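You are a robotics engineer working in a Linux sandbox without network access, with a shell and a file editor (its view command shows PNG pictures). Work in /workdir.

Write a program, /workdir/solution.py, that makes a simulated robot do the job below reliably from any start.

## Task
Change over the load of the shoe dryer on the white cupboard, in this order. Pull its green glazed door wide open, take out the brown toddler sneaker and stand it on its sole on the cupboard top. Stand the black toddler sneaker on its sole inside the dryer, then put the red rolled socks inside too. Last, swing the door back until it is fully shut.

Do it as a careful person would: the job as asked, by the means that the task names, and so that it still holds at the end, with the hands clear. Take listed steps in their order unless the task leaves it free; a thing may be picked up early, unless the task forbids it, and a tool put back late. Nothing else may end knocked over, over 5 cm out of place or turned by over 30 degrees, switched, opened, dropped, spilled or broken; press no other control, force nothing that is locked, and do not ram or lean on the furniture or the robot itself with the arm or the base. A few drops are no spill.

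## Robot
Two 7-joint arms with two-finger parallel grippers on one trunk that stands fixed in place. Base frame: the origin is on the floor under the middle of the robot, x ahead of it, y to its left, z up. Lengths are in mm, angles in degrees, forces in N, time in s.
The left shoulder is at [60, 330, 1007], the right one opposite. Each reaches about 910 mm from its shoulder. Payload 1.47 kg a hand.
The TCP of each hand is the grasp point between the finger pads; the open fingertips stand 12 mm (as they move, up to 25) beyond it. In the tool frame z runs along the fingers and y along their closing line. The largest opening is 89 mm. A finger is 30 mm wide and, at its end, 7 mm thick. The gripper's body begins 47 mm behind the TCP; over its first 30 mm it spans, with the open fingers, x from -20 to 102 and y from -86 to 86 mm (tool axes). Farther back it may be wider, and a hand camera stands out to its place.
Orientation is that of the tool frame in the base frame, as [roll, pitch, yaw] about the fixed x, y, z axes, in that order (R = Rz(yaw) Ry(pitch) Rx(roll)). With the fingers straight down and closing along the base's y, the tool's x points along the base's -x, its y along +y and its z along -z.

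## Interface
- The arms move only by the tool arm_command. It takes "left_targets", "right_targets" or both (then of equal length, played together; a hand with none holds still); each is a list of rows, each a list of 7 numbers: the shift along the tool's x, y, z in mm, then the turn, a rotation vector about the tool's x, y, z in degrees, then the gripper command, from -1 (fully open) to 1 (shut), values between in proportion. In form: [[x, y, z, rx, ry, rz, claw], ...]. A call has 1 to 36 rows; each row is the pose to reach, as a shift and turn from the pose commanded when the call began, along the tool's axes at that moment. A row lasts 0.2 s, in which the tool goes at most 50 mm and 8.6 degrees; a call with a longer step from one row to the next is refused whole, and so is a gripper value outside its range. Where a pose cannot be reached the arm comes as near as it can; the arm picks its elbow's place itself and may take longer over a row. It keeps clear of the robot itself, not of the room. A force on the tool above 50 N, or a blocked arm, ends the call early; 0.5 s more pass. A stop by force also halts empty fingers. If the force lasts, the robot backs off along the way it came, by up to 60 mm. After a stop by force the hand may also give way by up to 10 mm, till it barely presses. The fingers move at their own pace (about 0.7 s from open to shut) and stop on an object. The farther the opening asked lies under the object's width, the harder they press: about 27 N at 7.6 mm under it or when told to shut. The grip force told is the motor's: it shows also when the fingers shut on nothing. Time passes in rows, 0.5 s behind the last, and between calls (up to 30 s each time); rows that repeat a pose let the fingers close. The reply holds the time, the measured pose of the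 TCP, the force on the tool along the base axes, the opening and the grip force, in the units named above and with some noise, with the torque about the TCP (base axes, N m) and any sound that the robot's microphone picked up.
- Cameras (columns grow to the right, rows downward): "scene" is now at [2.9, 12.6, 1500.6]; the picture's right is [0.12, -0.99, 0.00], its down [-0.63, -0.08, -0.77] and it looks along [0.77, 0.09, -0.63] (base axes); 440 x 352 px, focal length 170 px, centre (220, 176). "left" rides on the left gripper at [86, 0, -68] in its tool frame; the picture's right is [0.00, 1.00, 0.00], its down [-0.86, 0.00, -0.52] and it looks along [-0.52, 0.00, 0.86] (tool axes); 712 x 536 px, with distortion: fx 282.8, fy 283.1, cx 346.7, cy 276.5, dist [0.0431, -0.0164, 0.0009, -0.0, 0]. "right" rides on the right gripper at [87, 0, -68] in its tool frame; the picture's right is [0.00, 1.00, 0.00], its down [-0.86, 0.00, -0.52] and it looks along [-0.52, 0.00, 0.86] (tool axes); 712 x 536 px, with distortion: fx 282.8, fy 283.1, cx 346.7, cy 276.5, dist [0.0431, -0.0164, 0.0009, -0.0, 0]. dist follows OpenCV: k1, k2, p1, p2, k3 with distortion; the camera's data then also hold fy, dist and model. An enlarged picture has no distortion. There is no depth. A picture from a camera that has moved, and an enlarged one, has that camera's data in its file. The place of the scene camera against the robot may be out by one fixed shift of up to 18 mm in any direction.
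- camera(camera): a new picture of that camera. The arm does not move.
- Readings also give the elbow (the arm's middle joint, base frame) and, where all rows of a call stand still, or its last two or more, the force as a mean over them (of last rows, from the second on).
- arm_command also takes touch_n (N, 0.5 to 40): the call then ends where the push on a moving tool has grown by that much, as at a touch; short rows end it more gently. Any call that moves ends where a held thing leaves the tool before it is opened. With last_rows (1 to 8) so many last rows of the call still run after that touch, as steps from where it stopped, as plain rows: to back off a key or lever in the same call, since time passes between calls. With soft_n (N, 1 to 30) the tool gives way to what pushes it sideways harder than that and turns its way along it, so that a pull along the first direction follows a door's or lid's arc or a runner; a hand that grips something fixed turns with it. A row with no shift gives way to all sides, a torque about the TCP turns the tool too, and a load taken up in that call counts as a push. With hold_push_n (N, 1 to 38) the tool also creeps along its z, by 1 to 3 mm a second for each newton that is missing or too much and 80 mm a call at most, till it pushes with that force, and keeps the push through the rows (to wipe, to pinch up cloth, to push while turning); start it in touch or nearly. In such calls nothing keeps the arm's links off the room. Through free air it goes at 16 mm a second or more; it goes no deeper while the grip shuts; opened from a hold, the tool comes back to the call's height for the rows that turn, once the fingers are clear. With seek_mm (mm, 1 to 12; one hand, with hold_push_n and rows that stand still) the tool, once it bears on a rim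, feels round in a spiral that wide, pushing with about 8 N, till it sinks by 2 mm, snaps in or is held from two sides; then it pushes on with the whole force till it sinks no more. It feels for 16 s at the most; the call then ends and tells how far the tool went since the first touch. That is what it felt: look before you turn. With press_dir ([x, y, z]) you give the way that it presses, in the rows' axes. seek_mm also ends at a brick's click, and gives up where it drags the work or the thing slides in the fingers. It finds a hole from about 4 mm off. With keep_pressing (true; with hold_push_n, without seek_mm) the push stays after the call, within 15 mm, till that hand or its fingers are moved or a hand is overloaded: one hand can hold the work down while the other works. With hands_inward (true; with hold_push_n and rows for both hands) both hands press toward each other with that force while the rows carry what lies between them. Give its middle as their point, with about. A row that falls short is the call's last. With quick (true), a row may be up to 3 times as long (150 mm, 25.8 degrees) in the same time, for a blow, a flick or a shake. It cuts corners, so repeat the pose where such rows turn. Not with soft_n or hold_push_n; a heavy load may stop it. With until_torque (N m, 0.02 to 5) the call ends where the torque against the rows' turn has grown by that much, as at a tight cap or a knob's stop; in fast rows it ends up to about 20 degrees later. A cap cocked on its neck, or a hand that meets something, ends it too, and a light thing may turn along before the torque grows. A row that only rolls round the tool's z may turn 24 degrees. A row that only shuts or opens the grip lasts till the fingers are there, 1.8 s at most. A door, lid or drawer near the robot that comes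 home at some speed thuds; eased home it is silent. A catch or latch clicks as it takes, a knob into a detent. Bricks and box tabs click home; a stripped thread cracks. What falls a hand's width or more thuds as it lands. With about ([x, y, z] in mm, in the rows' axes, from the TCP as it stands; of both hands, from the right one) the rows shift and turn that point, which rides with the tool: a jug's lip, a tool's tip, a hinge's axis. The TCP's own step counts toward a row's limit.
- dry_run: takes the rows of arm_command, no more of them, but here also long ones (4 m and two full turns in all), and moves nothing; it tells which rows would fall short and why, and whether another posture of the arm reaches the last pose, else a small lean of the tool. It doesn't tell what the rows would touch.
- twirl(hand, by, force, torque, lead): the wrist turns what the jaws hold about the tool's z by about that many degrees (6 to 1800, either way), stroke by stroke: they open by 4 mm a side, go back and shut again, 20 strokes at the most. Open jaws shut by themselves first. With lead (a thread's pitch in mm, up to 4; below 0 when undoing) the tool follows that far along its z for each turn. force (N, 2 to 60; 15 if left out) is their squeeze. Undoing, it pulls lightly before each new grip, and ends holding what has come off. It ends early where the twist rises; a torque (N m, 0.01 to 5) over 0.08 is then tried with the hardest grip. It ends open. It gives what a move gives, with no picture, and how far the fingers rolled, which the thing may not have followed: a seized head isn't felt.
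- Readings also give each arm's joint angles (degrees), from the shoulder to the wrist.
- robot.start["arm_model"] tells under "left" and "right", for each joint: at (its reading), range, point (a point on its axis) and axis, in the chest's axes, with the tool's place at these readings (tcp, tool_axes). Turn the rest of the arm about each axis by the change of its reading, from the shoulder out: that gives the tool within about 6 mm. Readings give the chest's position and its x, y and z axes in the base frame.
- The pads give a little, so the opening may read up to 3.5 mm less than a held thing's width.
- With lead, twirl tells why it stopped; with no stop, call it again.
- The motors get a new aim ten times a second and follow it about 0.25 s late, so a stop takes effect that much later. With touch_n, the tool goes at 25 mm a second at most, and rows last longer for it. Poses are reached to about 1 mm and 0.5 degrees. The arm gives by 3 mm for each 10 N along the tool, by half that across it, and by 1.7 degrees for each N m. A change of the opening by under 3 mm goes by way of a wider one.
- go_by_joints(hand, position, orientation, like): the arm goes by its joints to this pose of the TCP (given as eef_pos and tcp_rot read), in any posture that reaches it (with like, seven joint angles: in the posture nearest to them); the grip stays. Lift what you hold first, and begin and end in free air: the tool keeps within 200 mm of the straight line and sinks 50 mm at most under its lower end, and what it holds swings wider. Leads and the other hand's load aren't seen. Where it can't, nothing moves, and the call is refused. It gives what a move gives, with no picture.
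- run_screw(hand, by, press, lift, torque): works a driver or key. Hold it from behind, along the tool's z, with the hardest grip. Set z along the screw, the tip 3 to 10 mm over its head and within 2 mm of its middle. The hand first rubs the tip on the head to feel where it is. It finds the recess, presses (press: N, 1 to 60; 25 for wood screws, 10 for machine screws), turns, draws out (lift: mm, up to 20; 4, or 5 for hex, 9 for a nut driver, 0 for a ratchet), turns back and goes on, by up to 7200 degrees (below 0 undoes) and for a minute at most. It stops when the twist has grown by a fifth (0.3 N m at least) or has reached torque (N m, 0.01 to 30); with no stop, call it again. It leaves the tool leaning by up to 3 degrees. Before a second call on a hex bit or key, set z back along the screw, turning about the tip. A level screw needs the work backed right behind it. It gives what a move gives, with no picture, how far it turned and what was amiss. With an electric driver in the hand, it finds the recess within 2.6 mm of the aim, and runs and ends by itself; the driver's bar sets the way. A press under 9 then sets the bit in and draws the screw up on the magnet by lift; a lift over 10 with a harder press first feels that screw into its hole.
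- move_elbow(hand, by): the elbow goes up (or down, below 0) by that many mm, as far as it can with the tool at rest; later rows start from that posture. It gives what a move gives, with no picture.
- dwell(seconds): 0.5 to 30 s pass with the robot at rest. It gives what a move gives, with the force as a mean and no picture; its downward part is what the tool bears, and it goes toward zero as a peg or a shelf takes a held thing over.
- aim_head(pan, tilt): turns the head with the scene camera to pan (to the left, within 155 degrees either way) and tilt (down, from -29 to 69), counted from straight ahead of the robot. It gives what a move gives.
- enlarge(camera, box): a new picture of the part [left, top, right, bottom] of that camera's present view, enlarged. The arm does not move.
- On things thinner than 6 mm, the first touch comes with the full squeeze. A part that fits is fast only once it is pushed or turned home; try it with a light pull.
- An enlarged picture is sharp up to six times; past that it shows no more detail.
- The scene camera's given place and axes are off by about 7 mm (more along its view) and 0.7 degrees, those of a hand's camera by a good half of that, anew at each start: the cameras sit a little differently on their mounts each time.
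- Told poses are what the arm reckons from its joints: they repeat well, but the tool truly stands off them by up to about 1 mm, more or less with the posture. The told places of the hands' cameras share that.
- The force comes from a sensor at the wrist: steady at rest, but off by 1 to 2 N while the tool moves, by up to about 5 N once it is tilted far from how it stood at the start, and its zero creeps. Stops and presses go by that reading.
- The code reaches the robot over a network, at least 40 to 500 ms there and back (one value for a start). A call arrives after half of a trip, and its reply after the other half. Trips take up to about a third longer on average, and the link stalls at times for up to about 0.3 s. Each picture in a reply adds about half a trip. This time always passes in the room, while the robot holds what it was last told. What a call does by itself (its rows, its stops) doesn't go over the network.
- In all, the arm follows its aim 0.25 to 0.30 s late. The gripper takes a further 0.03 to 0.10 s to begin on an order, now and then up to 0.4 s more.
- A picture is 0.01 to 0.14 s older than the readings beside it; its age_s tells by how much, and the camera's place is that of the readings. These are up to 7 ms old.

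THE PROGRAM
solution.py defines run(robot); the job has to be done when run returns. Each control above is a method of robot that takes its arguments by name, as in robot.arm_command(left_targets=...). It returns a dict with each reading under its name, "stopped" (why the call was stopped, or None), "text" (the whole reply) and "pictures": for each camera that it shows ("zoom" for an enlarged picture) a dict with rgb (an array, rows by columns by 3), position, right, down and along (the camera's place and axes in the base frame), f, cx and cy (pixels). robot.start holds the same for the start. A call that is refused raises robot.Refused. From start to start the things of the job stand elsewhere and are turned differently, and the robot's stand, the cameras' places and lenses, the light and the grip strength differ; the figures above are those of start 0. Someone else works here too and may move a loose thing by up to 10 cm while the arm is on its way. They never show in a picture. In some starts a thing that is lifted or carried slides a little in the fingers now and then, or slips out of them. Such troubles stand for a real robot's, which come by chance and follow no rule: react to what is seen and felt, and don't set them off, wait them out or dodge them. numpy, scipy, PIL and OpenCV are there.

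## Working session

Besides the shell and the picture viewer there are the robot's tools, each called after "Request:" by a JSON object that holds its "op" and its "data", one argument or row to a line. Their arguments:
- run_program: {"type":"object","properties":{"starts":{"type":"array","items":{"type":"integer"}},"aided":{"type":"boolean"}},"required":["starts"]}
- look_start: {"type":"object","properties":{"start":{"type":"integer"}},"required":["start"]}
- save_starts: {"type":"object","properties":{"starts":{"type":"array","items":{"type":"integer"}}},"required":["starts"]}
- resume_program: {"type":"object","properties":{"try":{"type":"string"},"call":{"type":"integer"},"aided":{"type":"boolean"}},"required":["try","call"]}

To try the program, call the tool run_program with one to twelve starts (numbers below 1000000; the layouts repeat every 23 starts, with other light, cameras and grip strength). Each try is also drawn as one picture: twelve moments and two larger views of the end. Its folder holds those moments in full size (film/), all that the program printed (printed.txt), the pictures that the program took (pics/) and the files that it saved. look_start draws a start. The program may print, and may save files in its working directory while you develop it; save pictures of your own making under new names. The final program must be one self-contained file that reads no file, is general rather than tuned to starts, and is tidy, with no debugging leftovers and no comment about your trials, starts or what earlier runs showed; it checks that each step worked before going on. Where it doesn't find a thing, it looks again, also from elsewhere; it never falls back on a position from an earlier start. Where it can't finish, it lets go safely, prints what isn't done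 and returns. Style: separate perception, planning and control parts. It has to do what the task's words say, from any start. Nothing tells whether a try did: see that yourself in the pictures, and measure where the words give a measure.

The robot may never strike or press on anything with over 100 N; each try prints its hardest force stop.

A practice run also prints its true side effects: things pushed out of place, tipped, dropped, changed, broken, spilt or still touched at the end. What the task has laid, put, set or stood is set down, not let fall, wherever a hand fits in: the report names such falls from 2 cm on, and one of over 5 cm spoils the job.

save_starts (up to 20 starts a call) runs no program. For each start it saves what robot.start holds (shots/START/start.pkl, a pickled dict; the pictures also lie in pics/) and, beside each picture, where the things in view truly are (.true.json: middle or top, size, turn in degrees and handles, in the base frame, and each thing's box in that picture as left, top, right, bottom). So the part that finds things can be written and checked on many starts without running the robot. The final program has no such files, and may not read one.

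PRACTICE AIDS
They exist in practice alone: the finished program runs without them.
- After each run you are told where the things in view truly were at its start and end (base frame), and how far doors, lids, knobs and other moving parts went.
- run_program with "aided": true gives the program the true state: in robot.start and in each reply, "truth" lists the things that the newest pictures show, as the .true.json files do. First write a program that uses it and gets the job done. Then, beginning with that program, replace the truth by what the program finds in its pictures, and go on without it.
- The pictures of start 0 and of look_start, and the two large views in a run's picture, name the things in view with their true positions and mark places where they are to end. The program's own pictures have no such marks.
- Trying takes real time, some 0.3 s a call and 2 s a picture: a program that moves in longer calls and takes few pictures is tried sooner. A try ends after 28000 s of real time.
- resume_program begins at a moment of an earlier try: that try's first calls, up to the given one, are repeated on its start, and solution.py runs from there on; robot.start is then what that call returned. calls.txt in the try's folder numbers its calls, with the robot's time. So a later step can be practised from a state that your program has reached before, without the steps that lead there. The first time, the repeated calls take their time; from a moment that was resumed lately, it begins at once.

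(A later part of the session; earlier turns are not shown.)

```bash
cd /workdir; cat dev/src/54_carry_planning.py dev/src/56_strategy.py
```

```text
# ======================================================================================
# Planning: picking up and setting down
# ======================================================================================

HAND_MARGIN = 6.0
SURFACE_ALLOWANCE = 3.0
LIFT = 20.0
OPENINGS = OPEN, 76.0
SLIGHT_SKEW, MOST_SKEW = 21.0, 45.0
LOWEST_GRIP = {BROWN: 26, BLACK: 26, SOCKS: 30}


@dataclass
class Grasps:
    """Poses of the tool in a thing's frame: square to it, and askew about those parents.

    The flat ones among the square grasps fit under the dryer's ceiling.
    """
    square: np.ndarray
    square_cost: np.ndarray
    flat: np.ndarray
    poses: np.ndarray
    parent: np.ndarray
    opening: np.ndarray
    skew: np.ndarray
    cost: np.ndarray


@dataclass
class Transfer:
    """A way to take a thing from one pose to another."""
    name: str
    start: np.ndarray
    goal: np.ndarray
    motion: Motion
    cost: float

    def sweep(self):
        """The room that the hand and the thing need for it, without the way on high."""
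        reach, carry = self.motion.legs['reach'], self.motion.legs['carry']
        hands = hand_balls(reach.opening).at(subdivide(reach.waypoints[-2:], 30))
        ends = SHAPES[self.name].balls.at(np.array([self.goal]))
        leaving = hand_balls(OPEN).at(carry.waypoints[-1][None])
        parts = hands, ends, leaving
        return Balls(np.vstack([part.centres.reshape(-1, 3) for part in parts]),
                     np.hstack([np.tile(part.radii, len(part.centres)) for part in parts]))


def crowding(gap, wanted):
    """Cost of a gap: none from the wanted one on, and endless under the hand's margin."""
    cost = 8 * np.clip((wanted - gap) / (wanted - HAND_MARGIN), 0, 1) ** 2
    return np.where(gap < HAND_MARGIN, np.inf, cost)


def varied(poses, costs, count):
    """Indices of cheap poses that differ from each other."""
    costs, chosen = np.array(costs), []
    while len(chosen) < count and np.isfinite(costs.min()):
        chosen.append(costs.argmin())
        best = poses[chosen[-1]]
        apart = np.linalg.norm(poses[:, :3, 3] - best[:3, 3], axis=1)
        costs[apart + 1.5 * np.abs(wrap(yaw_of(poses) - yaw_of(best))) < 35] = np.inf
    return chosen


def make_grasps(name):
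    """Grasps across the width of a thing that stands as it should."""
    shape, lowest = SHAPES[name], LOWEST_GRIP[name]
    body = [shape.solid(np.eye(4))]
    square, square_cost, flat, rows = [], [], [], []
    for heading, pitch, x in product((0, 180), (20, 33, 45, 58, 72, 90, 110), (-34, -17, 0, 15, 30)):
        attitude = pointing(heading, pitch)
        top = np.interp(x, shape.sections[:, 0], shape.sections[:, 5])
        heights = [height for height in np.arange(lowest, top - 12, 4)
                   if PALM.at(shift(x, 0, height) @ attitude).gap(body) > 5]
        if not heights or abs(x) > shape.length / 2 - 25:
            continue
        height = heights[0]
        for yaw, roll, opening in product((0, 10, -10, 20, -20, 30, -30), (0, 12, -12, 24, -24),
                                          OPENINGS):
            pose = planar(x, 0, height + abs(roll) / 2, yaw) @ turn('x', roll) @ attitude
            rows.append((pose, len(square), opening, np.hypot(yaw, 1.3 * roll)))
        square.append(shift(x, 0, height) @ attitude)
        square_cost.append((x / 11) ** 2 + (height - lowest) / 3 + max(0, 40 - pitch) / 8)
        flat.append(pitch <= 45)
    poses, parent, opening, skew = map(np.array, zip(*rows))
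    play = np.zeros(len(poses))
    for width in OPENINGS:
        play[opening == width] = hand_balls(width).at(poses[opening == width]).gap(body)
    cost = np.array(square_cost)[parent] + (skew / 9) ** 2 + 0.1 * np.maximum(10 - play, 0) ** 2
    keep = play > 3
    return Grasps(np.array(square), np.array(square_cost), np.array(flat), poses[keep],
                  parent[keep], opening[keep], skew[keep], cost[keep])


GRASPS = {name: make_grasps(name) for name in SHAPES}


class CarryPlanner:
    """Plans how a hand takes one thing from where it is to one of several goals."""

    def __init__(self, room, name):
        self.room, self.name, self.start = room, name, room.things[name]
        self.shape, self.grasps = SHAPES[name], GRASPS[name]
        self.surfaces, self.obstacles = room.surfaces(), room.without(name).obstacles()
        self.solids = self.surfaces + self.obstacles
        self.known_ways = {}

    def hand_gaps(self, poses, opening):
        balls = hand_balls(opening).at(poses)
        return balls.gap(self.obstacles, 25.0), balls.gap(self.surfaces, 5.0) + SURFACE_ALLOWANCE

    def stance_costs(self, poses, opening, hands=HANDS):
        """For each hand, what it costs to have the tool at these poses."""
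        reach = {hand: ARMS[hand].overreach(poses) for hand in hands}
        near = np.min(list(reach.values()), 0) < -8
        cost = np.full(len(poses), np.inf)
        beside, below = self.hand_gaps(poses[near], opening)
        cost[near] = crowding(beside, 25) + crowding(below, HAND_MARGIN + 1) / 4
        return {hand: cost + np.where(over < -8, np.maximum(over + 50, 0) / 8, np.inf)
                for hand, over in reach.items()}

    def pick_costs(self, chosen):
        grasps = self.grasps
        costs = {hand: np.full(len(grasps.cost), np.inf) for hand in HANDS}
        for opening in OPENINGS:
            these = chosen & (grasps.opening == opening)
            for hand, cost in self.stance_costs(self.start @ grasps.poses[these], opening).items():
                costs[hand][these] = cost + grasps.cost[these]
        return costs

    def options(self, goals, goal_costs, most_skew):
        """Rows (cost, hand, grasp, goal) at whose two ends the hand fits, cheapest first."""
        grasps, found = self.grasps, []
        under_ceiling = self.room.in_dryer(self.start) or self.room.in_dryer(goals[0])
        picks = self.pick_costs((grasps.skew <= most_skew)
                                & (grasps.flat[grasps.parent] | (not under_ceiling)))
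        goal_costs = goal_costs + np.abs(wrap(yaw_of(goals) - yaw_of(self.start))) / 60
        for parent, square in enumerate(grasps.square):
            family = np.flatnonzero(grasps.parent == parent)
            hands = [hand for hand in HANDS if np.isfinite(picks[hand][family]).any()]
            places = hands and self.stance_costs(goals @ square, OPENINGS[-1], hands)
            for hand in hands:
                place = places[hand] + goal_costs
                for grasp, goal in product(family[np.argsort(picks[hand][family])[:5]],
                                           varied(goals, place, 14)):
                    found.append((picks[hand][grasp] + place[goal], hand, grasp, goal))
        return sorted(row for row in found if np.isfinite(row[0]))

    def way_out(self, hand, hold, thing, opening):
        """The Leg by which the open hand leaves the thing for free air, or None."""
        key = hand, hold.tobytes(), opening
        if key not in self.known_ways:
            leg = self._clear_way_out(hand, hold, thing, opening)
            self.known_ways[key] = leg and fit_posture(hand, {'out': leg}, PARKED, 10) and leg
        return self.known_ways[key]

    def _clear_way_out(self, hand, hold, thing, opening):
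        backward = -hold[:3, 2] * (1, 1, 0)
        along = thing[:3, 0] * np.sign(backward @ thing[:3, 0] + 1e-6)
        homeward = (ARMS[hand].shoulder - hold[:3, 3]) * (1, 1, 0)
        homeward /= np.linalg.norm(homeward)
        body = [self.shape.solid(thing)]
        inside = self.room.in_dryer(thing)
        steps = [-hold[:3, 2] * 60, along * 45 + (0, 0, 45), along * 60 + (0, 0, 25), (0, 0, 60)]
        for step, drift in product(steps[inside:], (0, 30)):
            first = moved(hold, step)
            last = (self.in_front(first, np.zeros((1, 3)), 10) if inside
                    else moved(first, homeward * drift + (0, 0, max(0, TOP + 125 - first[2, 3]))))
            poses = subdivide([hold, first, last], 10)
            if (ARMS[hand].overreach(poses).max() < -6
                    and np.min(self.hand_gaps(poses, opening)) > HAND_MARGIN - 1
                    and hand_balls(opening).at(poses).gap(body).min() > 2.5):
                return Leg([hold, first, last], opening, self.solids)
        return None

    def in_front(self, pose, points, gap):
        """The pose drawn back from the dryer till its points are that far before its mouth."""
        depth = transform(invert(self.room.dryer) @ pose, points)[:, 0].max()
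        return moved(pose, self.room.dryer[:3, 0] * min(0, DOOR_THICKNESS - gap - depth))

    def routes_on_top(self, start, goal):
        for height in (LIFT, 90):
            a, b = moved(start, (0, 0, height)), moved(goal, (0, 0, height))
            yield [start, a, b, goal]
            halfway = moved(a, (b[:3, 3] - a[:3, 3]) / 2)
            yield [start, a, halfway, b, goal]

    def routes_out(self, inner, outer):
        """Poses of the thing from the rack round the dryer's corner to the cupboard top."""
        across = self.room.dryer[:3, 1]
        raised = moved(inner, (0, 0, LIFT))
        for height, gap, early in product((RACK + LIFT, TOP + 90), (20, 60), (0.0, 0.5, 1.0)):
            above = moved(outer, (0, 0, height - outer[2, 3]))
            gates = []
            for pose, side, share in ((raised, -335, 0.0), (above, -450, early)):
                gate = np.array(pose)
                gate[:3, :3] = blend(inner, outer, share)[:3, :3]
                offset = side - transform(invert(self.room.dryer), pose[:3, 3])[1]
                gates.append(self.in_front(moved(gate, across * offset), self.shape.points, gap))
            drawn = self.in_front(raised, self.shape.points, gap)
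            beside = self.in_front(above, self.shape.points, gap)
            yield [inner, raised, blend(raised, drawn, 0.6), *gates, above, outer]
            yield [inner, raised, blend(raised, drawn, 0.6), *gates, beside, above, outer]

    def routes(self, start, goal):
        """Lists of the thing's poses from start to goal, the lowest and shortest first."""
        inside = self.room.in_dryer(start), self.room.in_dryer(goal)
        if inside == (True, False):
            return self.routes_out(start, goal)
        if inside == (False, True):
            return (route[::-1] for route in self.routes_out(goal, start))
        return self.routes_on_top(start, goal)

    def route_clear(self, hand, route, hold):
        things = subdivide(route, 15)
        if ARMS[hand].overreach(things @ hold).max() > -4:
            return False
        gaps = self.shape.balls.at(things).gap(self.obstacles, 30.0)
        ramp = 3.0 * np.arange(len(gaps))
        needed = np.minimum(np.minimum(gaps[0] + ramp - 6, gaps[-1] + ramp[::-1] - 6), 12)
        return ((gaps > needed).all()
                and np.min(self.hand_gaps(things[2:] @ hold, self.shape.width)) > HAND_MARGIN)

    def realise(self, hand, square, goal, way_in, way_out):
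        """The Motion for one option, or None. A thing gripped askew comes square to the fingers."""
        routes = self.routes(way_in.waypoints[0] @ invert(square), goal)
        for route in islice((r for r in routes if self.route_clear(hand, r, square)), 2):
            legs = {'reach': replace(way_in, waypoints=way_in.waypoints[::-1]),
                    'carry': replace(way_in, waypoints=[pose @ square for pose in route]),
                    'leave': way_out}
            motion = fit_posture(hand, legs, PARKED)
            if motion:
                return replace(motion, hold=square)
        return None

    def plan(self, goals, goal_costs, most_skew):
        """The best Transfer found, or None."""
        found, tried = [], Counter()
        options = self.options(goals, goal_costs, most_skew) if len(goals) else []
        for cost, hand, grasp, index in options:
            if len(found) == 3 or tried.total() >= 60 or (found and cost > found[0].cost):
                break
            parent, goal = self.grasps.parent[grasp], goals[index]
            square = self.grasps.square[parent]
            keys = (hand, 'grasp', parent), (hand, 'goal', index)
            if any(tried[key] >= 3 for key in keys):
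                continue
            way_in = self.way_out(hand, self.start @ self.grasps.poses[grasp], self.start,
                                  self.grasps.opening[grasp])
            way_out = way_in and (self.way_out(hand, goal @ square, goal, OPENINGS[0])
                                  or self.way_out(hand, goal @ square, goal, OPENINGS[1]))
            if way_out:
                tried.update(keys)
                motion = self.realise(hand, square, goal, way_in, way_out)
                if motion:
                    found.append(Transfer(self.name, self.start, goal, motion,
                                          cost + motion.cost / 2))
        return cheapest(found)


# ======================================================================================
# Planning: where things go, and in which steps
# ======================================================================================

GOOD_COST, EXTRA_STEP_COST = 38.0, 8.0
RACK_SIDE = {BLACK: -130.0, SOCKS: -275.0}


def free_spots(room, name, poses, wanted_gap):
    """Those of the poses at which the thing stands free, and their costs."""
    gap = SHAPES[name].balls.at(poses).gap(room.without(name).obstacles(), wanted_gap)
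    return poses[gap > 12], crowding(gap[gap > 12], wanted_gap)


def rack_spots(room, name):
    """Places on the rack, clear of the shut door."""
    yaws = [end + yaw for end in (0, 180) for yaw in (-30, -15, 0, 15, 30, 45)]
    depth, side, yaw = np.array(list(product((0, 15, 45, 90), range(-320, -80, 20), yaws))).T
    front = transform(turn('z', yaw), SHAPES[name].points)[..., 0].min(1)
    poses = room.dryer @ planar(36 + depth - front, side, RACK, yaw)
    poses, costs = free_spots(room, name, poses, 45.0)
    local = invert(room.dryer) @ poses
    front = transform(local, SHAPES[name].points)[..., 0].min(1)
    return poses, (costs + np.abs(front - 51) / 20 + 2 * np.abs(local[:, 1, 0])
                   + np.abs(local[:, 1, 3] - RACK_SIDE[name]) / 30)


def top_spots(room, name, keep_clear=()):
    """Places on the cupboard beside the dryer, clear of the door's swing and of the sweeps."""
    x, y, yaw = np.array(list(product(range(38, 330, 19), range(45, 330, 19), range(0, 360, 15)))).T
    local = planar(x, y, TOP, yaw)
    outline = transform(local, SHAPES[name].points)
    edge = np.minimum(outline[..., 0].min(1) + 18, outline[..., 1].min(1) - 5)
    from_hinge = transform(invert(room.dryer) @ room.cupboard, outline)
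    beside = (from_hinge[..., 1] < -DRYER_WIDTH - 12).all(1)
    poses, costs = free_spots(room, name, room.cupboard @ local[beside & (edge > 0)], 55.0)
    outline = transform(invert(room.cupboard) @ poses, SHAPES[name].points)
    costs += np.maximum(0, 40 - (outline[..., :2] + (18, 0)).min((1, 2))) ** 2 / 150
    for sweep in keep_clear:
        low = sweep.centres[:, 2] - sweep.radii < TOP + SHAPES[name].height + 20
        centres = transform(invert(poses), sweep.centres[low])
        gap = (SHAPES[name].solid(np.eye(4)).distance(centres) - sweep.radii[low]).min(1)
        costs += np.interp(gap, (-15, HAND_MARGIN, 12, 35), (22, 14, 5, 0))
    return poses, costs


def deliver(room, name, keep_clear):
    """The Transfer that takes a thing straight to its place, or None."""
    spots = top_spots(room, name, keep_clear) if name == BROWN else rack_spots(room, name)
    return CarryPlanner(room, name).plan(*spots, SLIGHT_SKEW)


def restage(room, name):
    """A Transfer to a place on the cupboard from which the thing goes well into the dryer."""
    planner, grasps = CarryPlanner(room, name), GRASPS[name]
    (spots, costs), (rack, rack_costs) = top_spots(room, name), rack_spots(room, name)
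    onward = np.full(len(spots), np.inf)
    for index in np.flatnonzero(grasps.flat & (grasps.square_cost < 12)):
        square = grasps.square[index]
        picks = planner.stance_costs(spots @ square, OPEN)
        places = planner.stance_costs(rack @ square, OPEN)
        for hand in HANDS:
            detour = heading_costs(hand, spots @ square)
            onward = np.minimum(onward, grasps.square_cost[index] + picks[hand] + detour
                                + (places[hand] + rack_costs).min(initial=np.inf))
    keep = np.isfinite(onward)
    transfer = planner.plan(spots[keep], costs[keep] / 3 + onward[keep], MOST_SKEW)
    if transfer:
        transfer.cost -= onward[(spots == transfer.goal).all((1, 2))].min()
    return transfer


def heading_costs(hand, poses):
    """Cost of fingers that do not point away from the shoulder."""
    away = poses[:, :3, 3] - ARMS[hand].shoulder
    headings = [np.degrees(np.arctan2(v[:, 1], v[:, 0])) for v in (away, poses[:, :3, 2])]
    return (wrap(headings[0] - headings[1]) / 25) ** 2


def total_cost(steps):
    return sum(step.cost + EXTRA_STEP_COST for step in steps) - EXTRA_STEP_COST if steps else np.inf


def own_steps(room, name, keep_clear=()):
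    """Transfers of the thing itself that take it to its place; none if there is no way."""
    direct = deliver(room, name, keep_clear)
    steps = [direct] if direct else []
    if total_cost(steps) < GOOD_COST or name == BROWN:
        return steps
    first = restage(room, name)
    second = first and deliver(room.with_thing(name, first.goal), name, keep_clear)
    return min(steps, [first, second] if second else [], key=total_cost)


def plan_steps(room, name, keep_clear=()):
    """Transfers that take a thing to its place, if need be after setting another one aside."""
    steps = own_steps(room, name, keep_clear)
    for other in (SOCKS, BROWN, BLACK):
        if total_cost(steps) < 2 * GOOD_COST:
            break
        if other == name or room.in_dryer(room.things[other]):
            continue
        unhindered = own_steps(room.without(other), name)
        if total_cost(unhindered) > total_cost(steps) - 30 or not unhindered:
            continue
        spots = top_spots(room, other, [step.sweep() for step in unhindered])
        aside = CarryPlanner(room, other).plan(*spots, MOST_SKEW)
        rest = aside and own_steps(room.with_thing(other, aside.goal), name)
        steps = min(steps, [aside, *rest] if rest else [], key=total_cost)
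    return steps


def room_for_later(room):
    """The sweeps by which the black sneaker and the socks would go into the emptied dryer."""
    room, sweeps = room.without(BROWN), []
    for name in (BLACK, SOCKS):
        steps = own_steps(room, name)
        sweeps += [step.sweep() for step in steps]
        room = room.with_thing(name, steps[-1].goal) if steps else room.without(name)
    return sweeps
```

Request:
{"op": "run_program", "data": {
  "starts": [5,7,8,10,12,13],
  "aided": true
}}

```text
start 5: the program ran to its end; ended at 292 s after 138 calls; force stops 0; side effects: none; picture: runs/012_start5/film.png
truly, at the start (base frame, mm): shoe dryer door middle [569.0, 160.0, 953.0], turned to 0.0 degrees (shut 0.0, open 110.0); right toddler suede sneaker middle [680.0, 120.0, 869.0], turned -180.0 degrees; shoe-care cupboard top top [755.0, 350.0, 800.0], turned -90.0 degrees; right toddler mesh sneaker middle [732.0, -185.0, 835.0], turned 41.0 degrees; shoe dryer top [740.0, 170.0, 836.0], turned 90.0 degrees; rolled socks middle [579.0, -139.0, 830.0], turned 106.0 degrees; start button of the shoe dryer middle [557.0, 20.0, 1128.0], slid to -0.0 (shut 0.0, open 4.0)
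truly, at the end (base frame, mm): shoe dryer door middle [569.0, 160.0, 953.0], turned to 0.0 degrees (shut 0.0, open 110.0); right toddler suede sneaker middle [850.0, -216.0, 833.0], turned -122.0 degrees; shoe-care cupboard top top [755.0, 350.0, 800.0], turned -90.0 degrees; right toddler mesh sneaker middle [686.0, 213.0, 871.0], turned 14.0 degrees; shoe dryer top [740.0, 170.0, 836.0], turned 90.0 degrees; rolled socks middle [661.0, 88.0, 866.0], turned 0.0 degrees
truly, parts that move: shoe dryer door turns from 0 (shut) to 110 (open) degrees: 0 at the start, 0 to 105.2 on the way, 0 at the end; start button of the shoe dryer slides from 0 (shut) to 4 (open) mm: -0 at the start, -0 to -0 on the way, -0 at the end; right shoe-care cupboard door turns from 0 (shut) to 108 (open) degrees: 0 at the start, 0 to 0 on the way, 0 at the end; shoe dryer fan turns from 0 (shut) to 360 (open) degrees: -0 at the start, -0 to -0 on the way, -0 at the end
0.1
   SHOT 21 right left
   T red socks [661.0, 88.0, 866.0] 0.0 tilt 0 [836.0, 896.0]
208.7 r J [449.8, 242.3, 951.6] F [0.2, 0.1, -0.2] w 88.7 0.1
211.1 r J [457.5, 271.6, 1178.9] F [-0.1, -0.3, -0.2] w 88.7 0.1
213.9 r J [579.1, -54.4, 1275.7] F [0.1, 0.2, -0.1] w 88.7 0.1
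216.8 r J [359.0, -468.2, 1283.6] F [0.4, 0.1, -0.3] w 88.7 0.0
219.1 l J [337.8, 125.9, 949.7] F [-0.2, -0.2, -0.3] w 88.7 0.1
221.3 l J [456.2, 114.7, 923.9] F [0.0, -0.1, -0.2] w 88.7 0.2
223.5 l J [496.5, 159.8, 934.5] F [0.4, -0.5, 0.0] w 88.7 0.0
   SHOT 22 left rack
226.7 l J [455.9, 119.2, 920.5] F [0.2, -0.3, 0.0] w 88.7 0.2
228.9 l J [343.7, 126.4, 939.0] F [0.2, -0.6, -0.2] w 88.7 0.0
230.6 l J [427.5, 269.7, 1108.0] F [0.2, -0.5, -0.4] w 88.7 0.1
233.2 l J [359.2, 469.4, 1281.5] F [0.2, -0.3, 0.1] w 88.7 0.0
236.8 r J [506.0, -202.9, 1018.1] F [0.3, -0.2, -0.1] w 88.7 0.1
   SHOT 23 right top
241.3 r J [357.7, -469.5, 1283.2] F [0.1, 0.0, -0.1] w 88.7 0.1
243.5 l 1 [358.0, 469.2, 1282.7] F [0.3, -0.2, 0.1] w 69.9 0.1
245.8 l J [365.9, 409.9, 1155.9] F [0.2, -0.2, 0.2] w 69.9 0.1
   SHOT 24 left door hover
247.7 l 1 [365.8, 409.9, 1155.9] F [0.2, -0.2, 0.2] w 69.9 0.1
249.7 l 5 [365.5, 409.4, 1086.2] F [0.3, -0.3, 0.5] w 69.9 0.1
251.3 l 1 [365.5, 409.1, 1086.2] F [0.2, -0.2, 0.2] w 27.9 0.1
255.2 l 14 [454.4, 200.5, 1085.5] F [0.2, -0.3, 0.2] w 27.9 0.1
256.8 l 1 [454.1, 200.6, 1085.5] F [0.1, -0.1, 0.1] w 69.5 0.0
258.5 l 3 [454.7, 200.8, 1155.8] F [0.4, 0.0, 0.0] w 69.5 0.2
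   door 34.6
   SHOT 25 left door left
   SHOT 26 scene door left
264.0 l J [358.5, 468.8, 1282.5] F [0.5, -0.3, 0.6] w 69.5 0.0
266.6 r J [454.4, -187.7, 1204.8] F [0.3, -0.1, -0.1] w 88.7 0.0
268.8 r J [270.5, 119.7, 1110.5] F [0.2, -0.2, -0.3] w 88.7 0.0
270.3 r J [282.4, 130.2, 1009.3] F [0.8, -0.6, -0.6] w 88.7 0.1
   SHOT 27 right door hover
272.6 r 1 [282.9, 131.0, 1009.4] F [0.3, -0.1, -0.3] w 50.0 0.1
274.8 r 5 [314.3, 92.8, 959.2] F [0.2, 0.0, -0.3] w 50.0 0.1
276.3 r 1 [314.4, 93.2, 959.1] F [1.0, 1.0, -0.2] w 12.0 27.8
279.9 r 13 [515.8, 2.6, 959.1] F [-3.4, 1.1, 0.1] w 12.0 27.9 heard: click
281.7 r 1 [515.8, 2.5, 959.1] F [0.3, 0.0, -0.3] w 49.6 0.1
283.6 r 3 [471.9, 13.2, 1008.1] F [0.1, -0.1, -0.3] w 49.6 0.1
   door 0.0
   SHOT 28 right door left
   SHOT 29 scene door left
286.4 r J [440.1, 43.2, 1035.1] F [0.1, -0.2, -0.2] w 49.6 0.0
288.4 r J [503.5, -282.2, 1171.9] F [0.2, -0.5, -0.2] w 49.6 0.1
291.2 r J [358.7, -468.4, 1282.9] F [0.2, -0.2, -0.1] w 49.6 0.0
   SHOT 30 scene end

start 7: the program ran to its end; ended at 223 s after 134 calls; force stops 0; side effects: none; picture: runs/012_start7/film.png
truly, at the start (base frame, mm): shoe dryer door middle [669.0, 160.0, 953.0], turned to 0.0 degrees (shut 0.0, open 110.0); right toddler suede sneaker middle [780.0, 120.0, 869.0], turned -180.0 degrees; right toddler mesh sneaker middle [841.0, -158.0, 835.0], turned -114.0 degrees; shoe dryer top [840.0, 170.0, 836.0], turned 90.0 degrees; rolled socks middle [727.0, -214.0, 830.0], turned 102.0 degrees; start button of the shoe dryer middle [657.0, 20.0, 1128.0], slid to -0.0 (shut 0.0, open 4.0)
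truly, at the end (base frame, mm): shoe dryer door middle [669.0, 160.0, 953.0], turned to 0.0 degrees (shut 0.0, open 110.0); right toddler suede sneaker middle [701.0, -101.0, 833.0], turned 179.0 degrees; shoe-care cupboard top top [855.0, 350.0, 800.0], turned -90.0 degrees; right toddler mesh sneaker middle [764.0, 126.0, 871.0], turned -154.0 degrees; rolled socks middle [747.0, 234.0, 866.0], turned 23.0 degrees
truly, parts that move: shoe dryer door turns from 0 (shut) to 110 (open) degrees: 0 at the start, 0 to 105.3 on the way, 0 at the end; start button of the shoe dryer slides from 0 (shut) to 4 (open) mm: -0 at the start, -0 to -0 on the way, -0 at the end; shoe dryer fan turns from 0 (shut) to 360 (open) degrees: -0 at the start, -0 to -0 on the way, 0 at the end; right shoe-care cupboard door turns from 0 (shut) to 108 (open) degrees: 0 at the start, 0 to 0 on the way, 0 at the end
5.0, 866.0] 23.0 tilt 0 [836.0, 895.0]
156.0 r J [573.6, 120.7, 859.2] F [0.2, 0.0, 0.0] w 88.9 0.1
158.0 r J [542.6, -104.4, 946.4] F [0.2, 0.1, 0.3] w 88.9 0.1
160.3 r J [519.7, -336.0, 1141.6] F [0.6, 0.0, 0.2] w 88.9 0.0
161.7 r J [358.0, -469.0, 1282.3] F [0.0, 0.0, 0.1] w 88.9 0.0
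163.4 l J [518.7, 285.6, 1140.8] F [0.1, -0.3, 0.2] w 88.9 0.0
164.8 l J [510.1, 124.0, 955.1] F [-0.3, 0.1, 0.1] w 88.9 0.1
166.8 l J [596.3, 160.2, 935.1] F [0.1, 0.2, 0.1] w 88.9 0.0
   SHOT 22 left rack
168.9 l J [564.7, 155.6, 979.3] F [0.4, -0.6, 0.5] w 88.9 0.0
170.4 l J [544.2, 303.8, 1159.2] F [0.0, -0.4, 0.7] w 88.9 0.0
172.7 l J [359.5, 468.6, 1281.9] F [0.1, -0.1, 0.7] w 88.9 0.1
175.0 r J [543.7, -394.9, 1170.6] F [0.2, -0.2, 0.1] w 88.9 0.0
177.3 r J [605.6, -202.7, 1017.2] F [0.4, 0.0, -0.1] w 88.9 0.0
   SHOT 23 right top
180.9 r J [542.8, -394.9, 1170.2] F [0.2, 0.0, 0.1] w 88.9 0.0
182.5 r J [357.9, -468.5, 1283.0] F [0.5, -0.4, -0.3] w 88.9 0.0
184.4 l 1 [358.1, 468.6, 1283.2] F [0.4, 0.2, 0.6] w 70.0 0.0
185.9 l J [465.9, 409.4, 1156.0] F [0.3, -0.2, 0.7] w 70.0 0.1
   SHOT 24 left door hover
187.0 l 1 [465.9, 409.4, 1155.9] F [0.2, -0.4, 0.8] w 70.0 0.0
188.6 l 5 [465.1, 409.9, 1086.3] F [0.4, -0.5, 0.5] w 70.0 0.1
189.9 l 1 [465.0, 409.8, 1086.2] F [0.1, -0.4, 0.7] w 27.9 0.0
193.3 l 14 [554.8, 200.7, 1086.0] F [0.4, -0.2, 0.5] w 27.9 0.0
194.6 l 1 [554.6, 200.6, 1086.8] F [0.4, 0.0, 0.5] w 69.5 0.1
195.9 l 3 [555.3, 200.8, 1155.5] F [0.2, -0.1, 0.7] w 69.5 0.1
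   door 34.5
   SHOT 25 left door left
   SHOT 26 scene door left
200.0 l J [357.5, 469.0, 1282.0] F [-0.6, -0.2, 0.7] w 69.5 0.0
202.5 r J [453.1, -259.2, 1266.8] F [0.0, 0.0, -0.3] w 88.9 0.0
204.8 r J [383.4, 12.9, 1238.4] F [0.0, -0.2, 0.1] w 88.9 0.0
206.6 r J [373.3, 120.3, 1008.6] F [0.4, -0.1, -0.1] w 88.9 0.0
   SHOT 27 right door hover
208.8 r 1 [373.5, 120.9, 1008.9] F [0.0, 0.0, 0.2] w 49.9 0.0
210.5 r 5 [413.1, 91.6, 958.9] F [0.0, -0.2, -0.2] w 49.9 0.0
211.7 r 1 [413.3, 92.0, 959.1] F [1.0, 0.9, 0.0] w 12.1 27.7
215.0 r 13 [614.2, 0.3, 959.3] F [-8.0, -3.0, 2.0] w 12.1 27.6 heard: click
216.7 r 1 [614.2, 0.2, 959.3] F [0.1, 0.0, 0.2] w 49.5 0.1
217.9 r 3 [570.1, -0.4, 1007.9] F [0.1, -0.1, -0.1] w 49.5 0.1
   door 0.0
   SHOT 28 right door left
   SHOT 29 scene door left
219.4 r J [555.1, 20.2, 1033.2] F [-0.2, 0.0, -0.1] w 49.5 0.1
221.2 r J [552.3, -332.9, 1192.2] F [0.0, -0.2, -0.2] w 49.5 0.1
222.9 r J [358.4, -469.6, 1282.0] F [0.2, 0.1, -0.1] w 49.5 0.0
   SHOT 30 scene end

start 8: the program ran to its end; ended at 262 s after 156 calls; force stops 0; side effects: none; picture: runs/012_start8/film.png
truly, at the start (base frame, mm): shoe dryer door middle [619.0, 60.0, 953.0], turned to 0.0 degrees (shut 0.0, open 110.0); right toddler suede sneaker middle [730.0, 20.0, 869.0], turned -180.0 degrees; right toddler mesh sneaker middle [781.0, -344.0, 835.0], turned -86.0 degrees; shoe dryer top [790.0, 70.0, 836.0], turned 90.0 degrees; rolled socks middle [691.0, -323.0, 830.0], turned 92.0 degrees; start button of the shoe dryer middle [608.0, -80.0, 1128.0], slid to -0.0 (shut 0.0, open 4.0); shoe brush middle [673.0, 680.0, 842.0], turned -180.0 degrees; left kids boot middle [680.0, 521.0, 857.0], turned 176.0 degrees; shoe proofer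 bottle trigger middle [720.0, 800.0, 980.0], turned to -0.0 degrees (shut 0.0, open 20.0); shoe proofer bottle middle [690.0, 800.0, 912.0], turned -180.0 degrees; right kids boot middle [680.0, 410.0, 857.0], turned -180.0 degrees
truly, at the end (base frame, mm): shoe dryer door middle [619.0, 60.0, 953.0], turned to 0.0 degrees (shut 0.0, open 110.0); right toddler suede sneaker middle [651.0, -199.0, 833.0], turned -151.0 degrees; right toddler mesh sneaker middle [734.0, 108.0, 871.0], turned 179.0 degrees; shoe dryer top [790.0, 70.0, 836.0], turned 90.0 degrees; rolled socks middle [709.0, -10.0, 866.0], turned 0.0 degrees
truly, parts that move: shoe dryer door turns from 0 (shut) to 110 (open) degrees: 0 at the start, 0 to 104.9 on the way, 0 at the end; start button of the shoe dryer slides from 0 (shut) to 4 (open) mm: -0 at the start, -0 to -0 on the way, -0 at the end; shoe proofer bottle trigger turns from 0 (shut) to 20 (open) degrees: -0 at the start, -0 to -0 on the way, -0 at the end; shoe dryer fan turns from 0 (shut) to 360 (open) degrees: -0 at the start, -0 to -0 on the way, 0 at the end; right shoe-care cupboard door turns from 0 (shut) to 108 (open) degrees: 0 at the start, 0 to 0 on the way, 0 at the end
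.3, -0.1, -0.8] w 41.3 23.7 stopped in row 8 (right hand): the force on the tool changed by as much as was asked; the commanded pose now lies on the row's line, as far along as t
   T red socks [709.0, -10.0, 865.0] 0.0 tilt 0 [835.0, 895.0] in hand [11.8  0.3 16.7]
205.0 r 1 [688.9, -10.0, 868.3] F [-0.3, -0.2, -0.8] w 88.8 0.1
   T red socks [709.0, -10.0, 866.0] 0.0 tilt 0 [836.0, 895.0] in hand [12.5 -0.  15.9]
207.1 r 6 [620.1, -11.0, 911.2] F [-0.4, -0.3, -1.1] w 88.8 0.1
   SHOT 30 right left
   T red socks [709.0, -10.0, 866.0] 0.0 tilt 0 [836.0, 895.0]
208.9 r J [589.4, 4.2, 884.8] F [-0.6, -0.4, -1.1] w 88.8 0.1
210.6 r J [556.2, -0.1, 935.2] F [-0.9, -0.8, -1.0] w 88.8 0.1
   SHOT 31 right rack
213.0 r J [531.0, -42.7, 915.8] F [-0.3, -0.2, -0.8] w 88.8 0.0
215.5 r J [461.3, -187.8, 915.8] F [-0.1, 0.0, -0.1] w 88.8 0.1
217.2 r J [556.3, -302.2, 1017.7] F [-0.2, -0.5, -0.9] w 88.8 0.1
   SHOT 32 right top
220.8 r J [358.4, -468.7, 1282.6] F [-0.2, -0.3, -0.6] w 88.8 0.0
222.8 l J [416.2, 308.8, 1155.8] F [-0.2, 0.2, -0.3] w 69.6 0.1
   SHOT 33 left door hover
224.0 l 1 [416.2, 309.3, 1156.0] F [0.0, -0.3, -0.3] w 69.6 0.1
225.7 l 5 [414.6, 310.2, 1085.6] F [0.2, -0.4, -0.1] w 69.6 0.0
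227.1 l 1 [414.7, 310.1, 1085.7] F [0.3, -0.2, 0.1] w 28.5 0.0
230.6 l 14 [505.1, 100.9, 1086.8] F [0.1, -0.3, -0.4] w 28.5 0.0
231.9 l 1 [505.1, 101.0, 1086.9] F [0.0, -0.4, -0.3] w 69.6 0.1
233.3 l 3 [505.0, 101.1, 1155.6] F [0.1, -0.3, -0.2] w 69.6 0.1
   door 34.1
   SHOT 34 left door left
   SHOT 35 scene door left
237.2 l J [478.6, 316.0, 1240.3] F [-0.2, -0.5, -0.4] w 69.6 0.0
239.0 l J [358.1, 468.8, 1282.3] F [0.0, -0.6, -0.1] w 69.6 0.1
242.2 r J [349.7, -23.1, 1194.0] F [-0.1, -0.4, -0.9] w 88.8 0.1
244.0 r J [333.3, 30.6, 1008.9] F [0.1, -0.1, -0.9] w 88.8 0.2
   SHOT 36 right door hover
246.4 r 1 [332.0, 31.3, 1009.2] F [-0.2, 0.0, -0.6] w 49.6 0.0
248.2 r 5 [364.7, -7.4, 958.8] F [-0.1, 0.1, -0.7] w 49.6 0.1
249.5 r 1 [365.3, -6.3, 959.1] F [2.5, 2.9, -0.7] w 12.0 27.8
252.8 r 13 [563.4, -97.4, 959.1] F [-7.2, 1.4, -1.0] w 12.0 27.6 heard: click
254.6 r 1 [563.4, -97.4, 959.1] F [-0.3, -0.2, -1.0] w 49.6 0.0
255.9 r 3 [522.6, -88.5, 1008.7] F [-0.3, -0.3, -1.2] w 49.6 0.2
   door 0.0
   SHOT 37 right door left
   SHOT 38 scene door left
257.7 r J [501.3, -60.5, 1059.7] F [-0.4, -0.2, -1.1] w 49.6 0.0
259.4 r J [498.5, -341.8, 1181.2] F [-0.3, -0.1, -0.4] w 49.6 0.1
261.2 r J [358.0, -468.6, 1282.7] F [-0.1, -0.2, -0.3] w 49.6 0.1
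   SHOT 39 scene end

start 10: the program ran to its end; ended at 277 s after 160 calls; force stops 0; side effects: none; picture: runs/012_start10/film.png
truly, at the start (base frame, mm): shoe dryer door middle [619.0, 110.0, 953.0], turned to 0.0 degrees (shut 0.0, open 110.0); right toddler suede sneaker middle [730.0, 70.0, 869.0], turned -180.0 degrees; right toddler mesh sneaker middle [774.0, -134.0, 835.0], turned 4.0 degrees; rolled socks middle [732.0, -261.0, 830.0], turned -16.0 degrees; start button of the shoe dryer middle [608.0, -30.0, 1128.0], slid to -0.0 (shut 0.0, open 4.0)
truly, at the end (base frame, mm): shoe dryer door middle [619.0, 110.0, 953.0], turned to 0.0 degrees (shut 0.0, open 110.0); right toddler suede sneaker middle [898.0, -263.0, 833.0], turned -158.0 degrees; right toddler mesh sneaker middle [735.0, 183.0, 871.0], turned -2.0 degrees; shoe dryer top [790.0, 120.0, 836.0], turned 90.0 degrees; rolled socks middle [709.0, 60.0, 866.0], turned 0.0 degrees
truly, parts that move: shoe dryer door turns from 0 (shut) to 110 (open) degrees: 0 at the start, 0 to 105.6 on the way, 0 at the end; start button of the shoe dryer slides from 0 (shut) to 4 (open) mm: -0 at the start, -0 to -0 on the way, -0 at the end; shoe dryer fan turns from 0 (shut) to 360 (open) degrees: -0 at the start, -0 to -0 on the way, -0 at the end; right shoe-care cupboard door turns from 0 (shut) to 108 (open) degrees: 0 at the start, 0 to 0 on the way, 0 at the end
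.7] w 88.9 0.0
   SHOT 25 right left
   T red socks [709.0, 60.0, 866.0] 0.0 tilt 0 [836.0, 895.0]
209.5 r J [431.6, 216.4, 997.5] F [-0.5, 0.4, 0.7] w 88.9 0.0
210.8 r J [495.5, 96.5, 1127.0] F [-0.1, 0.4, 0.7] w 88.9 0.2
213.4 r J [531.8, -241.9, 1231.7] F [0.2, 0.3, 1.1] w 88.9 0.1
215.1 r J [358.3, -468.0, 1282.8] F [0.3, 0.7, 0.8] w 88.9 0.1
217.8 l J [357.7, 107.5, 968.1] F [-0.8, -0.5, -0.2] w 88.9 0.0
219.8 l J [498.9, 78.9, 951.0] F [-0.4, -0.4, -0.1] w 88.9 0.0
221.7 l J [546.9, 110.0, 935.3] F [0.0, 0.2, -0.9] w 88.9 0.1
   SHOT 26 left rack
224.8 l J [490.2, -64.4, 1336.8] F [-0.5, -0.2, -1.5] w 88.9 0.2
226.6 l J [523.2, 166.5, 1374.3] F [-0.8, -0.2, -1.0] w 88.9 0.0
229.1 l J [359.1, 469.9, 1282.6] F [0.1, -0.1, -0.2] w 88.9 0.1
232.1 r J [555.8, -253.2, 1017.9] F [0.0, 0.3, 0.8] w 88.9 0.2
   SHOT 27 right top
235.6 r J [358.3, -469.8, 1282.7] F [0.0, 0.0, 0.1] w 88.9 0.1
236.6 l 1 [359.0, 469.8, 1282.7] F [0.2, 0.3, -0.6] w 69.9 0.0
238.3 l J [416.3, 359.3, 1155.9] F [0.1, 0.1, 0.0] w 69.9 0.1
   SHOT 28 left door hover
239.4 l 1 [416.4, 359.4, 1155.8] F [-0.6, 0.0, 0.0] w 69.9 0.1
241.0 l 5 [415.7, 360.4, 1086.4] F [0.2, 0.4, 0.4] w 69.9 0.1
242.3 l 1 [415.7, 360.1, 1086.2] F [0.1, 0.1, 0.1] w 28.5 0.1
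246.8 l 14 [505.3, 150.9, 1086.2] F [-0.1, -0.4, 0.1] w 28.5 0.1
248.1 l 1 [505.1, 150.9, 1086.1] F [0.3, -0.1, -0.1] w 69.9 0.1
249.3 l 3 [503.9, 150.9, 1156.3] F [0.5, 0.3, -0.4] w 69.9 0.0
   door 33.2
   SHOT 29 left door left
   SHOT 30 scene door left
253.2 l J [469.2, 334.7, 1235.8] F [0.2, -0.2, 0.0] w 69.9 0.1
254.9 l J [358.2, 469.6, 1283.0] F [0.1, 0.0, -0.2] w 69.9 0.1
256.5 r J [436.8, -240.6, 1231.7] F [0.0, 0.4, 0.7] w 88.9 0.0
258.6 r J [340.8, 9.2, 1170.9] F [0.4, 0.4, 0.8] w 88.9 0.1
261.0 r J [323.2, 69.7, 1008.9] F [0.7, 0.0, 0.6] w 88.9 0.1
   SHOT 31 right door hover
262.4 r 1 [323.2, 69.7, 1009.0] F [0.9, 0.0, 0.5] w 49.8 0.1
264.1 r 5 [363.5, 42.9, 959.4] F [0.6, 0.6, 0.6] w 49.8 0.0
265.4 r 1 [363.1, 41.7, 958.8] F [-1.3, -2.3, 0.8] w 12.2 27.7
268.6 r 13 [556.7, -49.7, 959.0] F [-27.1, -10.4, 6.8] w 12.2 27.8 heard: click
270.7 r 1 [556.7, -49.8, 959.0] F [0.4, 0.2, 0.6] w 49.8 0.1
272.0 r 3 [528.9, -50.2, 1007.7] F [0.6, 0.1, 0.5] w 49.8 0.1
   door 0.0
   SHOT 32 right door left
   SHOT 33 scene door left
273.6 r J [483.0, -40.7, 1028.8] F [0.7, -0.1, 0.8] w 49.8 0.0
275.3 r J [504.6, -321.2, 1175.1] F [0.4, -0.1, 0.7] w 49.8 0.0
277.0 r J [357.8, -469.8, 1283.7] F [0.8, -0.1, 0.3] w 49.8 0.0
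   SHOT 34 scene end

start 12: the program ran to its end; ended at 185 s after 102 calls; force stops 0; side effects: none; picture: runs/012_start12/film.png
truly, at the start (base frame, mm): shoe dryer door middle [569.0, 110.0, 953.0], turned to 0.0 degrees (shut 0.0, open 110.0); right toddler suede sneaker middle [680.0, 70.0, 869.0], turned -180.0 degrees; shoe-care cupboard top top [755.0, 300.0, 800.0], turned -90.0 degrees; right toddler mesh sneaker middle [741.0, -228.0, 835.0], turned -25.0 degrees; shoe dryer top [740.0, 120.0, 836.0], turned 90.0 degrees; rolled socks middle [587.0, -203.0, 830.0], turned 15.0 degrees; start button of the shoe dryer middle [557.0, -30.0, 1128.0], slid to -0.0 (shut 0.0, open 4.0); shoe dryer middle [756.0, 120.0, 977.0], turned 90.0 degrees
truly, at the end (base frame, mm): shoe dryer door middle [569.0, 110.0, 953.0], turned to 0.0 degrees (shut 0.0, open 110.0); right toddler suede sneaker middle [604.0, 4.0, 869.0], turned 84.0 degrees; shoe-care cupboard top top [755.0, 300.0, 800.0], turned -90.0 degrees; right toddler mesh sneaker middle [741.0, -228.0, 835.0], turned -25.0 degrees; shoe dryer top [740.0, 120.0, 836.0], turned 90.0 degrees; rolled socks middle [587.0, -203.0, 830.0], turned 15.0 degrees
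truly, parts that move: shoe dryer door turns from 0 (shut) to 110 (open) degrees: 0 at the start, 0 to 104.8 on the way, 0 at the end; start button of the shoe dryer slides from 0 (shut) to 4 (open) mm: -0 at the start, -0 to -0 on the way, -0 at the end; shoe dryer fan turns from 0 (shut) to 360 (open) degrees: -0 at the start, -0 to -0 on the way, -0 at the end
 [788.0, 913.0]
90.8 r 3 [467.9, -1.2, 928.6] F [0.3, 0.2, 0.0] w 0.0 20.8
92.5 r 1 [468.0, -1.2, 928.5] F [0.2, 0.2, 0.0] w 88.4 0.1
95.5 r J [405.5, -2.6, 1192.3] F [0.5, 0.5, 0.1] w 88.4 0.0
97.6 r J [506.6, -251.4, 1019.2] F [0.2, 0.4, 0.0] w 88.4 0.0
   SHOT 15 right lost
   T brown sneaker [544.0, 39.0, 850.0] 141.0 tilt 27 [788.0, 913.0]
NO PLAN brown sneaker
NO PLAN black sneaker
NO PLAN red socks
130.6 r J [358.3, -469.2, 1282.9] F [0.1, -0.3, 0.2] w 88.4 0.1
132.3 l J [490.2, 268.2, 1169.1] F [-0.8, -0.5, -0.5] w 88.8 0.1
133.8 l J [449.1, 110.1, 986.6] F [-1.2, -0.4, -1.2] w 88.8 0.1
   SHOT 16 left rack
135.8 l J [490.7, 266.8, 1166.7] F [-0.5, -0.3, -0.6] w 88.8 0.1
138.1 l J [359.3, 468.5, 1282.5] F [-0.1, 0.3, -0.1] w 88.8 0.0
140.2 r J [506.9, -252.8, 1017.6] F [0.5, 0.1, 0.4] w 88.4 0.1
   SHOT 17 right top
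143.3 r J [358.7, -468.9, 1282.5] F [0.5, 0.1, 0.1] w 88.4 0.0
145.3 l 1 [359.1, 468.6, 1282.6] F [0.3, 0.2, 0.1] w 70.0 0.1
147.2 l J [366.2, 359.9, 1155.8] F [0.2, 0.4, 0.2] w 70.0 0.1
   SHOT 18 left door hover
148.2 l 1 [366.0, 360.1, 1156.0] F [0.6, 0.2, 0.2] w 70.0 0.0
149.8 l 5 [365.4, 359.1, 1085.8] F [0.6, 0.3, 0.3] w 70.0 0.0
151.0 l 1 [365.3, 358.9, 1085.7] F [0.7, 0.0, -0.2] w 28.1 0.0
154.4 l 14 [455.3, 150.5, 1085.4] F [0.5, -0.3, 0.8] w 28.1 0.6
155.6 l 1 [455.2, 151.0, 1085.2] F [0.5, 0.0, -0.1] w 69.6 0.0
156.8 l 3 [454.6, 151.3, 1156.0] F [1.1, -0.1, -0.1] w 69.6 0.0
   door 33.1
   SHOT 19 left door left
   SHOT 20 scene door left
160.3 l J [446.9, 331.7, 1226.9] F [0.0, 0.2, -0.2] w 69.6 0.0
161.9 l J [357.8, 469.7, 1282.8] F [-0.1, -0.3, 0.3] w 69.6 0.0
164.4 r J [428.3, -200.8, 1172.4] F [0.2, 0.1, 0.2] w 88.4 0.0
166.6 r J [259.5, 66.8, 1103.6] F [0.2, -0.1, 0.3] w 88.4 0.0
168.4 r J [272.6, 70.2, 1009.8] F [0.4, 0.2, 0.4] w 88.4 0.1
   SHOT 21 right door hover
169.8 r 1 [272.6, 70.2, 1009.5] F [0.5, 0.1, 0.3] w 50.5 0.0
171.3 r 5 [313.6, 42.5, 958.7] F [0.4, 0.3, 0.2] w 50.5 0.1
172.6 r 1 [312.9, 41.3, 958.8] F [-2.0, -2.6, 1.2] w 11.9 28.1
175.8 r 13 [506.5, -50.1, 958.7] F [-31.3, -13.1, 9.9] w 11.9 28.3 heard: click
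177.8 r 1 [506.5, -50.2, 958.6] F [0.2, 0.3, 0.3] w 49.5 0.0
179.8 r 3 [480.3, -48.4, 1008.4] F [0.1, 0.4, 0.2] w 49.5 0.0
   door 0.0
   SHOT 22 right door left
   SHOT 23 scene door left
181.2 r J [441.1, -46.6, 1025.2] F [0.3, -0.3, 0.6] w 49.5 0.1
183.0 r J [485.8, -309.7, 1167.4] F [0.2, -0.3, 0.5] w 49.5 0.0
184.7 r J [357.8, -469.3, 1282.8] F [0.1, -0.1, 0.4] w 49.5 0.0
   SHOT 24 scene end

start 13: the program ran to its end; ended at 241 s after 131 calls; force stops 0; side effects: none; picture: runs/012_start13/film.png
truly, at the start (base frame, mm): shoe dryer door middle [635.0, 306.0, 953.0], turned to 0.0 degrees (shut 0.0, open 110.0); right toddler suede sneaker middle [744.0, 259.0, 869.0], turned 177.0 degrees; shoe-care cupboard top top [855.0, 450.0, 800.0], turned -90.0 degrees; right toddler mesh sneaker middle [779.0, 39.0, 835.0], turned -3.0 degrees; shoe dryer top [806.0, 306.0, 836.0], turned 87.0 degrees; rolled socks middle [761.0, -116.0, 830.0], turned 126.0 degrees; start button of the shoe dryer middle [616.0, 166.0, 1128.0], slid to -0.0 (shut 0.0, open 4.0); shoe dryer middle [822.0, 305.0, 977.0], turned 87.0 degrees; right kids boot middle [730.0, 609.0, 857.0], turned 180.0 degrees
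truly, at the end (base frame, mm): shoe dryer door middle [635.0, 306.0, 953.0], turned to 0.0 degrees (shut 0.0, open 110.0); right toddler suede sneaker middle [661.0, -113.0, 833.0], turned 120.0 degrees; right toddler mesh sneaker middle [756.0, 394.0, 871.0], turned 10.0 degrees; shoe dryer top [806.0, 306.0, 836.0], turned 87.0 degrees; rolled socks middle [724.0, 253.0, 867.0], turned 164.0 degrees; start button of the shoe dryer middle [616.0, 166.0, 1128.0], slid to -0.0 (shut 0.0, open 4.0)
truly, parts that move: shoe dryer door turns from 0 (shut) to 110 (open) degrees: 0 at the start, 0 to 104 on the way, 0 at the end; start button of the shoe dryer slides from 0 (shut) to 4 (open) mm: -0 at the start, -0 to -0 on the way, -0 at the end; shoe dryer fan turns from 0 (shut) to 360 (open) degrees: -0 at the start, -0 to -0 on the way, -0 at the end; right shoe-care cupboard door turns from 0 (shut) to 108 (open) degrees: 0 at the start, 0 to 0 on the way, 0 at the end
 hand [-21.4  -3.5   6. ]
173.5 l 1 [736.6, 250.5, 886.4] F [-0.8, 0.1, 0.3] w 88.9 0.0
   T red socks [724.0, 253.0, 867.0] 164.0 tilt 19 [827.0, 906.0] in hand [-22.7  -1.8   4.7]
175.8 l 7 [633.0, 256.3, 923.7] F [-0.6, 0.2, 0.5] w 88.9 0.0
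   SHOT 21 left left
   T red socks [724.0, 253.0, 867.0] 164.0 tilt 19 [827.0, 906.0]
178.0 l J [562.2, 310.4, 934.8] F [-1.3, 0.1, 0.6] w 88.9 0.1
   SHOT 22 left rack
180.5 l J [530.0, 291.9, 892.7] F [-0.4, -0.7, 0.5] w 88.9 0.0
182.3 l J [451.5, 327.9, 901.3] F [-0.3, -0.5, 0.2] w 88.9 0.1
184.2 l J [358.1, 469.3, 1282.9] F [-0.7, -0.2, 0.4] w 88.9 0.1
185.9 r 1 [358.6, -468.8, 1282.3] F [0.2, 0.7, -0.9] w 88.4 0.0
187.6 r J [515.7, -327.1, 1200.7] F [0.4, 0.8, -0.9] w 88.9 0.1
189.2 r J [520.3, -56.8, 1079.2] F [0.4, 0.9, -1.4] w 88.4 0.0
   SHOT 23 right top
192.1 r J [515.3, -329.4, 1201.1] F [0.4, 0.1, -1.4] w 88.4 0.0
193.7 r J [358.3, -469.0, 1283.4] F [0.2, 0.6, -1.2] w 88.4 0.1
195.0 l 1 [358.5, 469.0, 1282.7] F [-0.8, -0.5, 0.3] w 69.7 0.0
197.0 l J [397.6, 581.3, 1155.3] F [-0.1, 0.0, -0.3] w 69.7 0.0
   SHOT 24 left door hover
198.5 l 1 [397.3, 581.1, 1155.6] F [-0.1, 0.0, 0.1] w 69.7 0.1
200.4 l 5 [397.2, 581.0, 1086.3] F [-0.3, 0.1, 0.4] w 69.7 0.0
201.8 l 1 [397.2, 581.0, 1086.0] F [-0.1, 0.0, 0.5] w 27.6 0.0
206.2 l 17 [492.2, 313.2, 1085.5] F [-0.7, 0.1, -0.1] w 27.6 0.0
207.7 l 1 [492.2, 313.1, 1085.5] F [-0.6, 0.0, 0.0] w 69.7 0.1
209.1 l 3 [491.9, 314.6, 1156.1] F [-0.3, 0.0, 0.0] w 69.9 0.0
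   door 34.4
   SHOT 25 left door left
   SHOT 26 scene door left
213.3 l J [357.7, 468.9, 1282.4] F [-0.6, -0.4, 0.4] w 69.9 0.1
216.4 r J [510.4, -173.0, 1323.6] F [0.9, 0.5, -1.4] w 88.9 0.1
219.2 r J [327.5, 241.9, 1293.8] F [0.0, 0.5, -1.1] w 88.9 0.1
221.2 r J [329.8, 270.4, 1008.5] F [0.4, 0.4, -0.9] w 88.9 0.0
   SHOT 27 right door hover
224.0 r 1 [330.2, 270.2, 1008.6] F [1.0, 0.8, -0.9] w 49.7 0.0
225.8 r 5 [374.5, 251.2, 959.4] F [1.0, 0.4, -1.0] w 49.7 0.0
227.2 r 1 [373.8, 250.6, 959.3] F [-1.4, -1.8, -0.8] w 12.0 27.7
230.7 r 13 [571.1, 146.2, 959.0] F [-13.3, -10.3, 1.7] w 12.0 27.7 heard: click
232.6 r 1 [571.1, 146.1, 959.0] F [0.6, 0.3, -1.5] w 49.7 0.0
234.1 r 3 [530.7, 139.7, 1008.2] F [0.5, 0.5, -1.8] w 49.7 0.1
   door 0.0
   SHOT 28 right door left
   SHOT 29 scene door left
236.6 r J [490.9, 108.3, 1026.8] F [1.1, 0.1, -0.8] w 49.7 0.0
238.7 r J [550.5, -272.8, 1188.4] F [0.0, 0.0, -0.7] w 49.7 0.1
240.8 r J [357.6, -469.3, 1283.0] F [0.6, 0.3, -1.4] w 49.7 0.0
   SHOT 30 scene end
```

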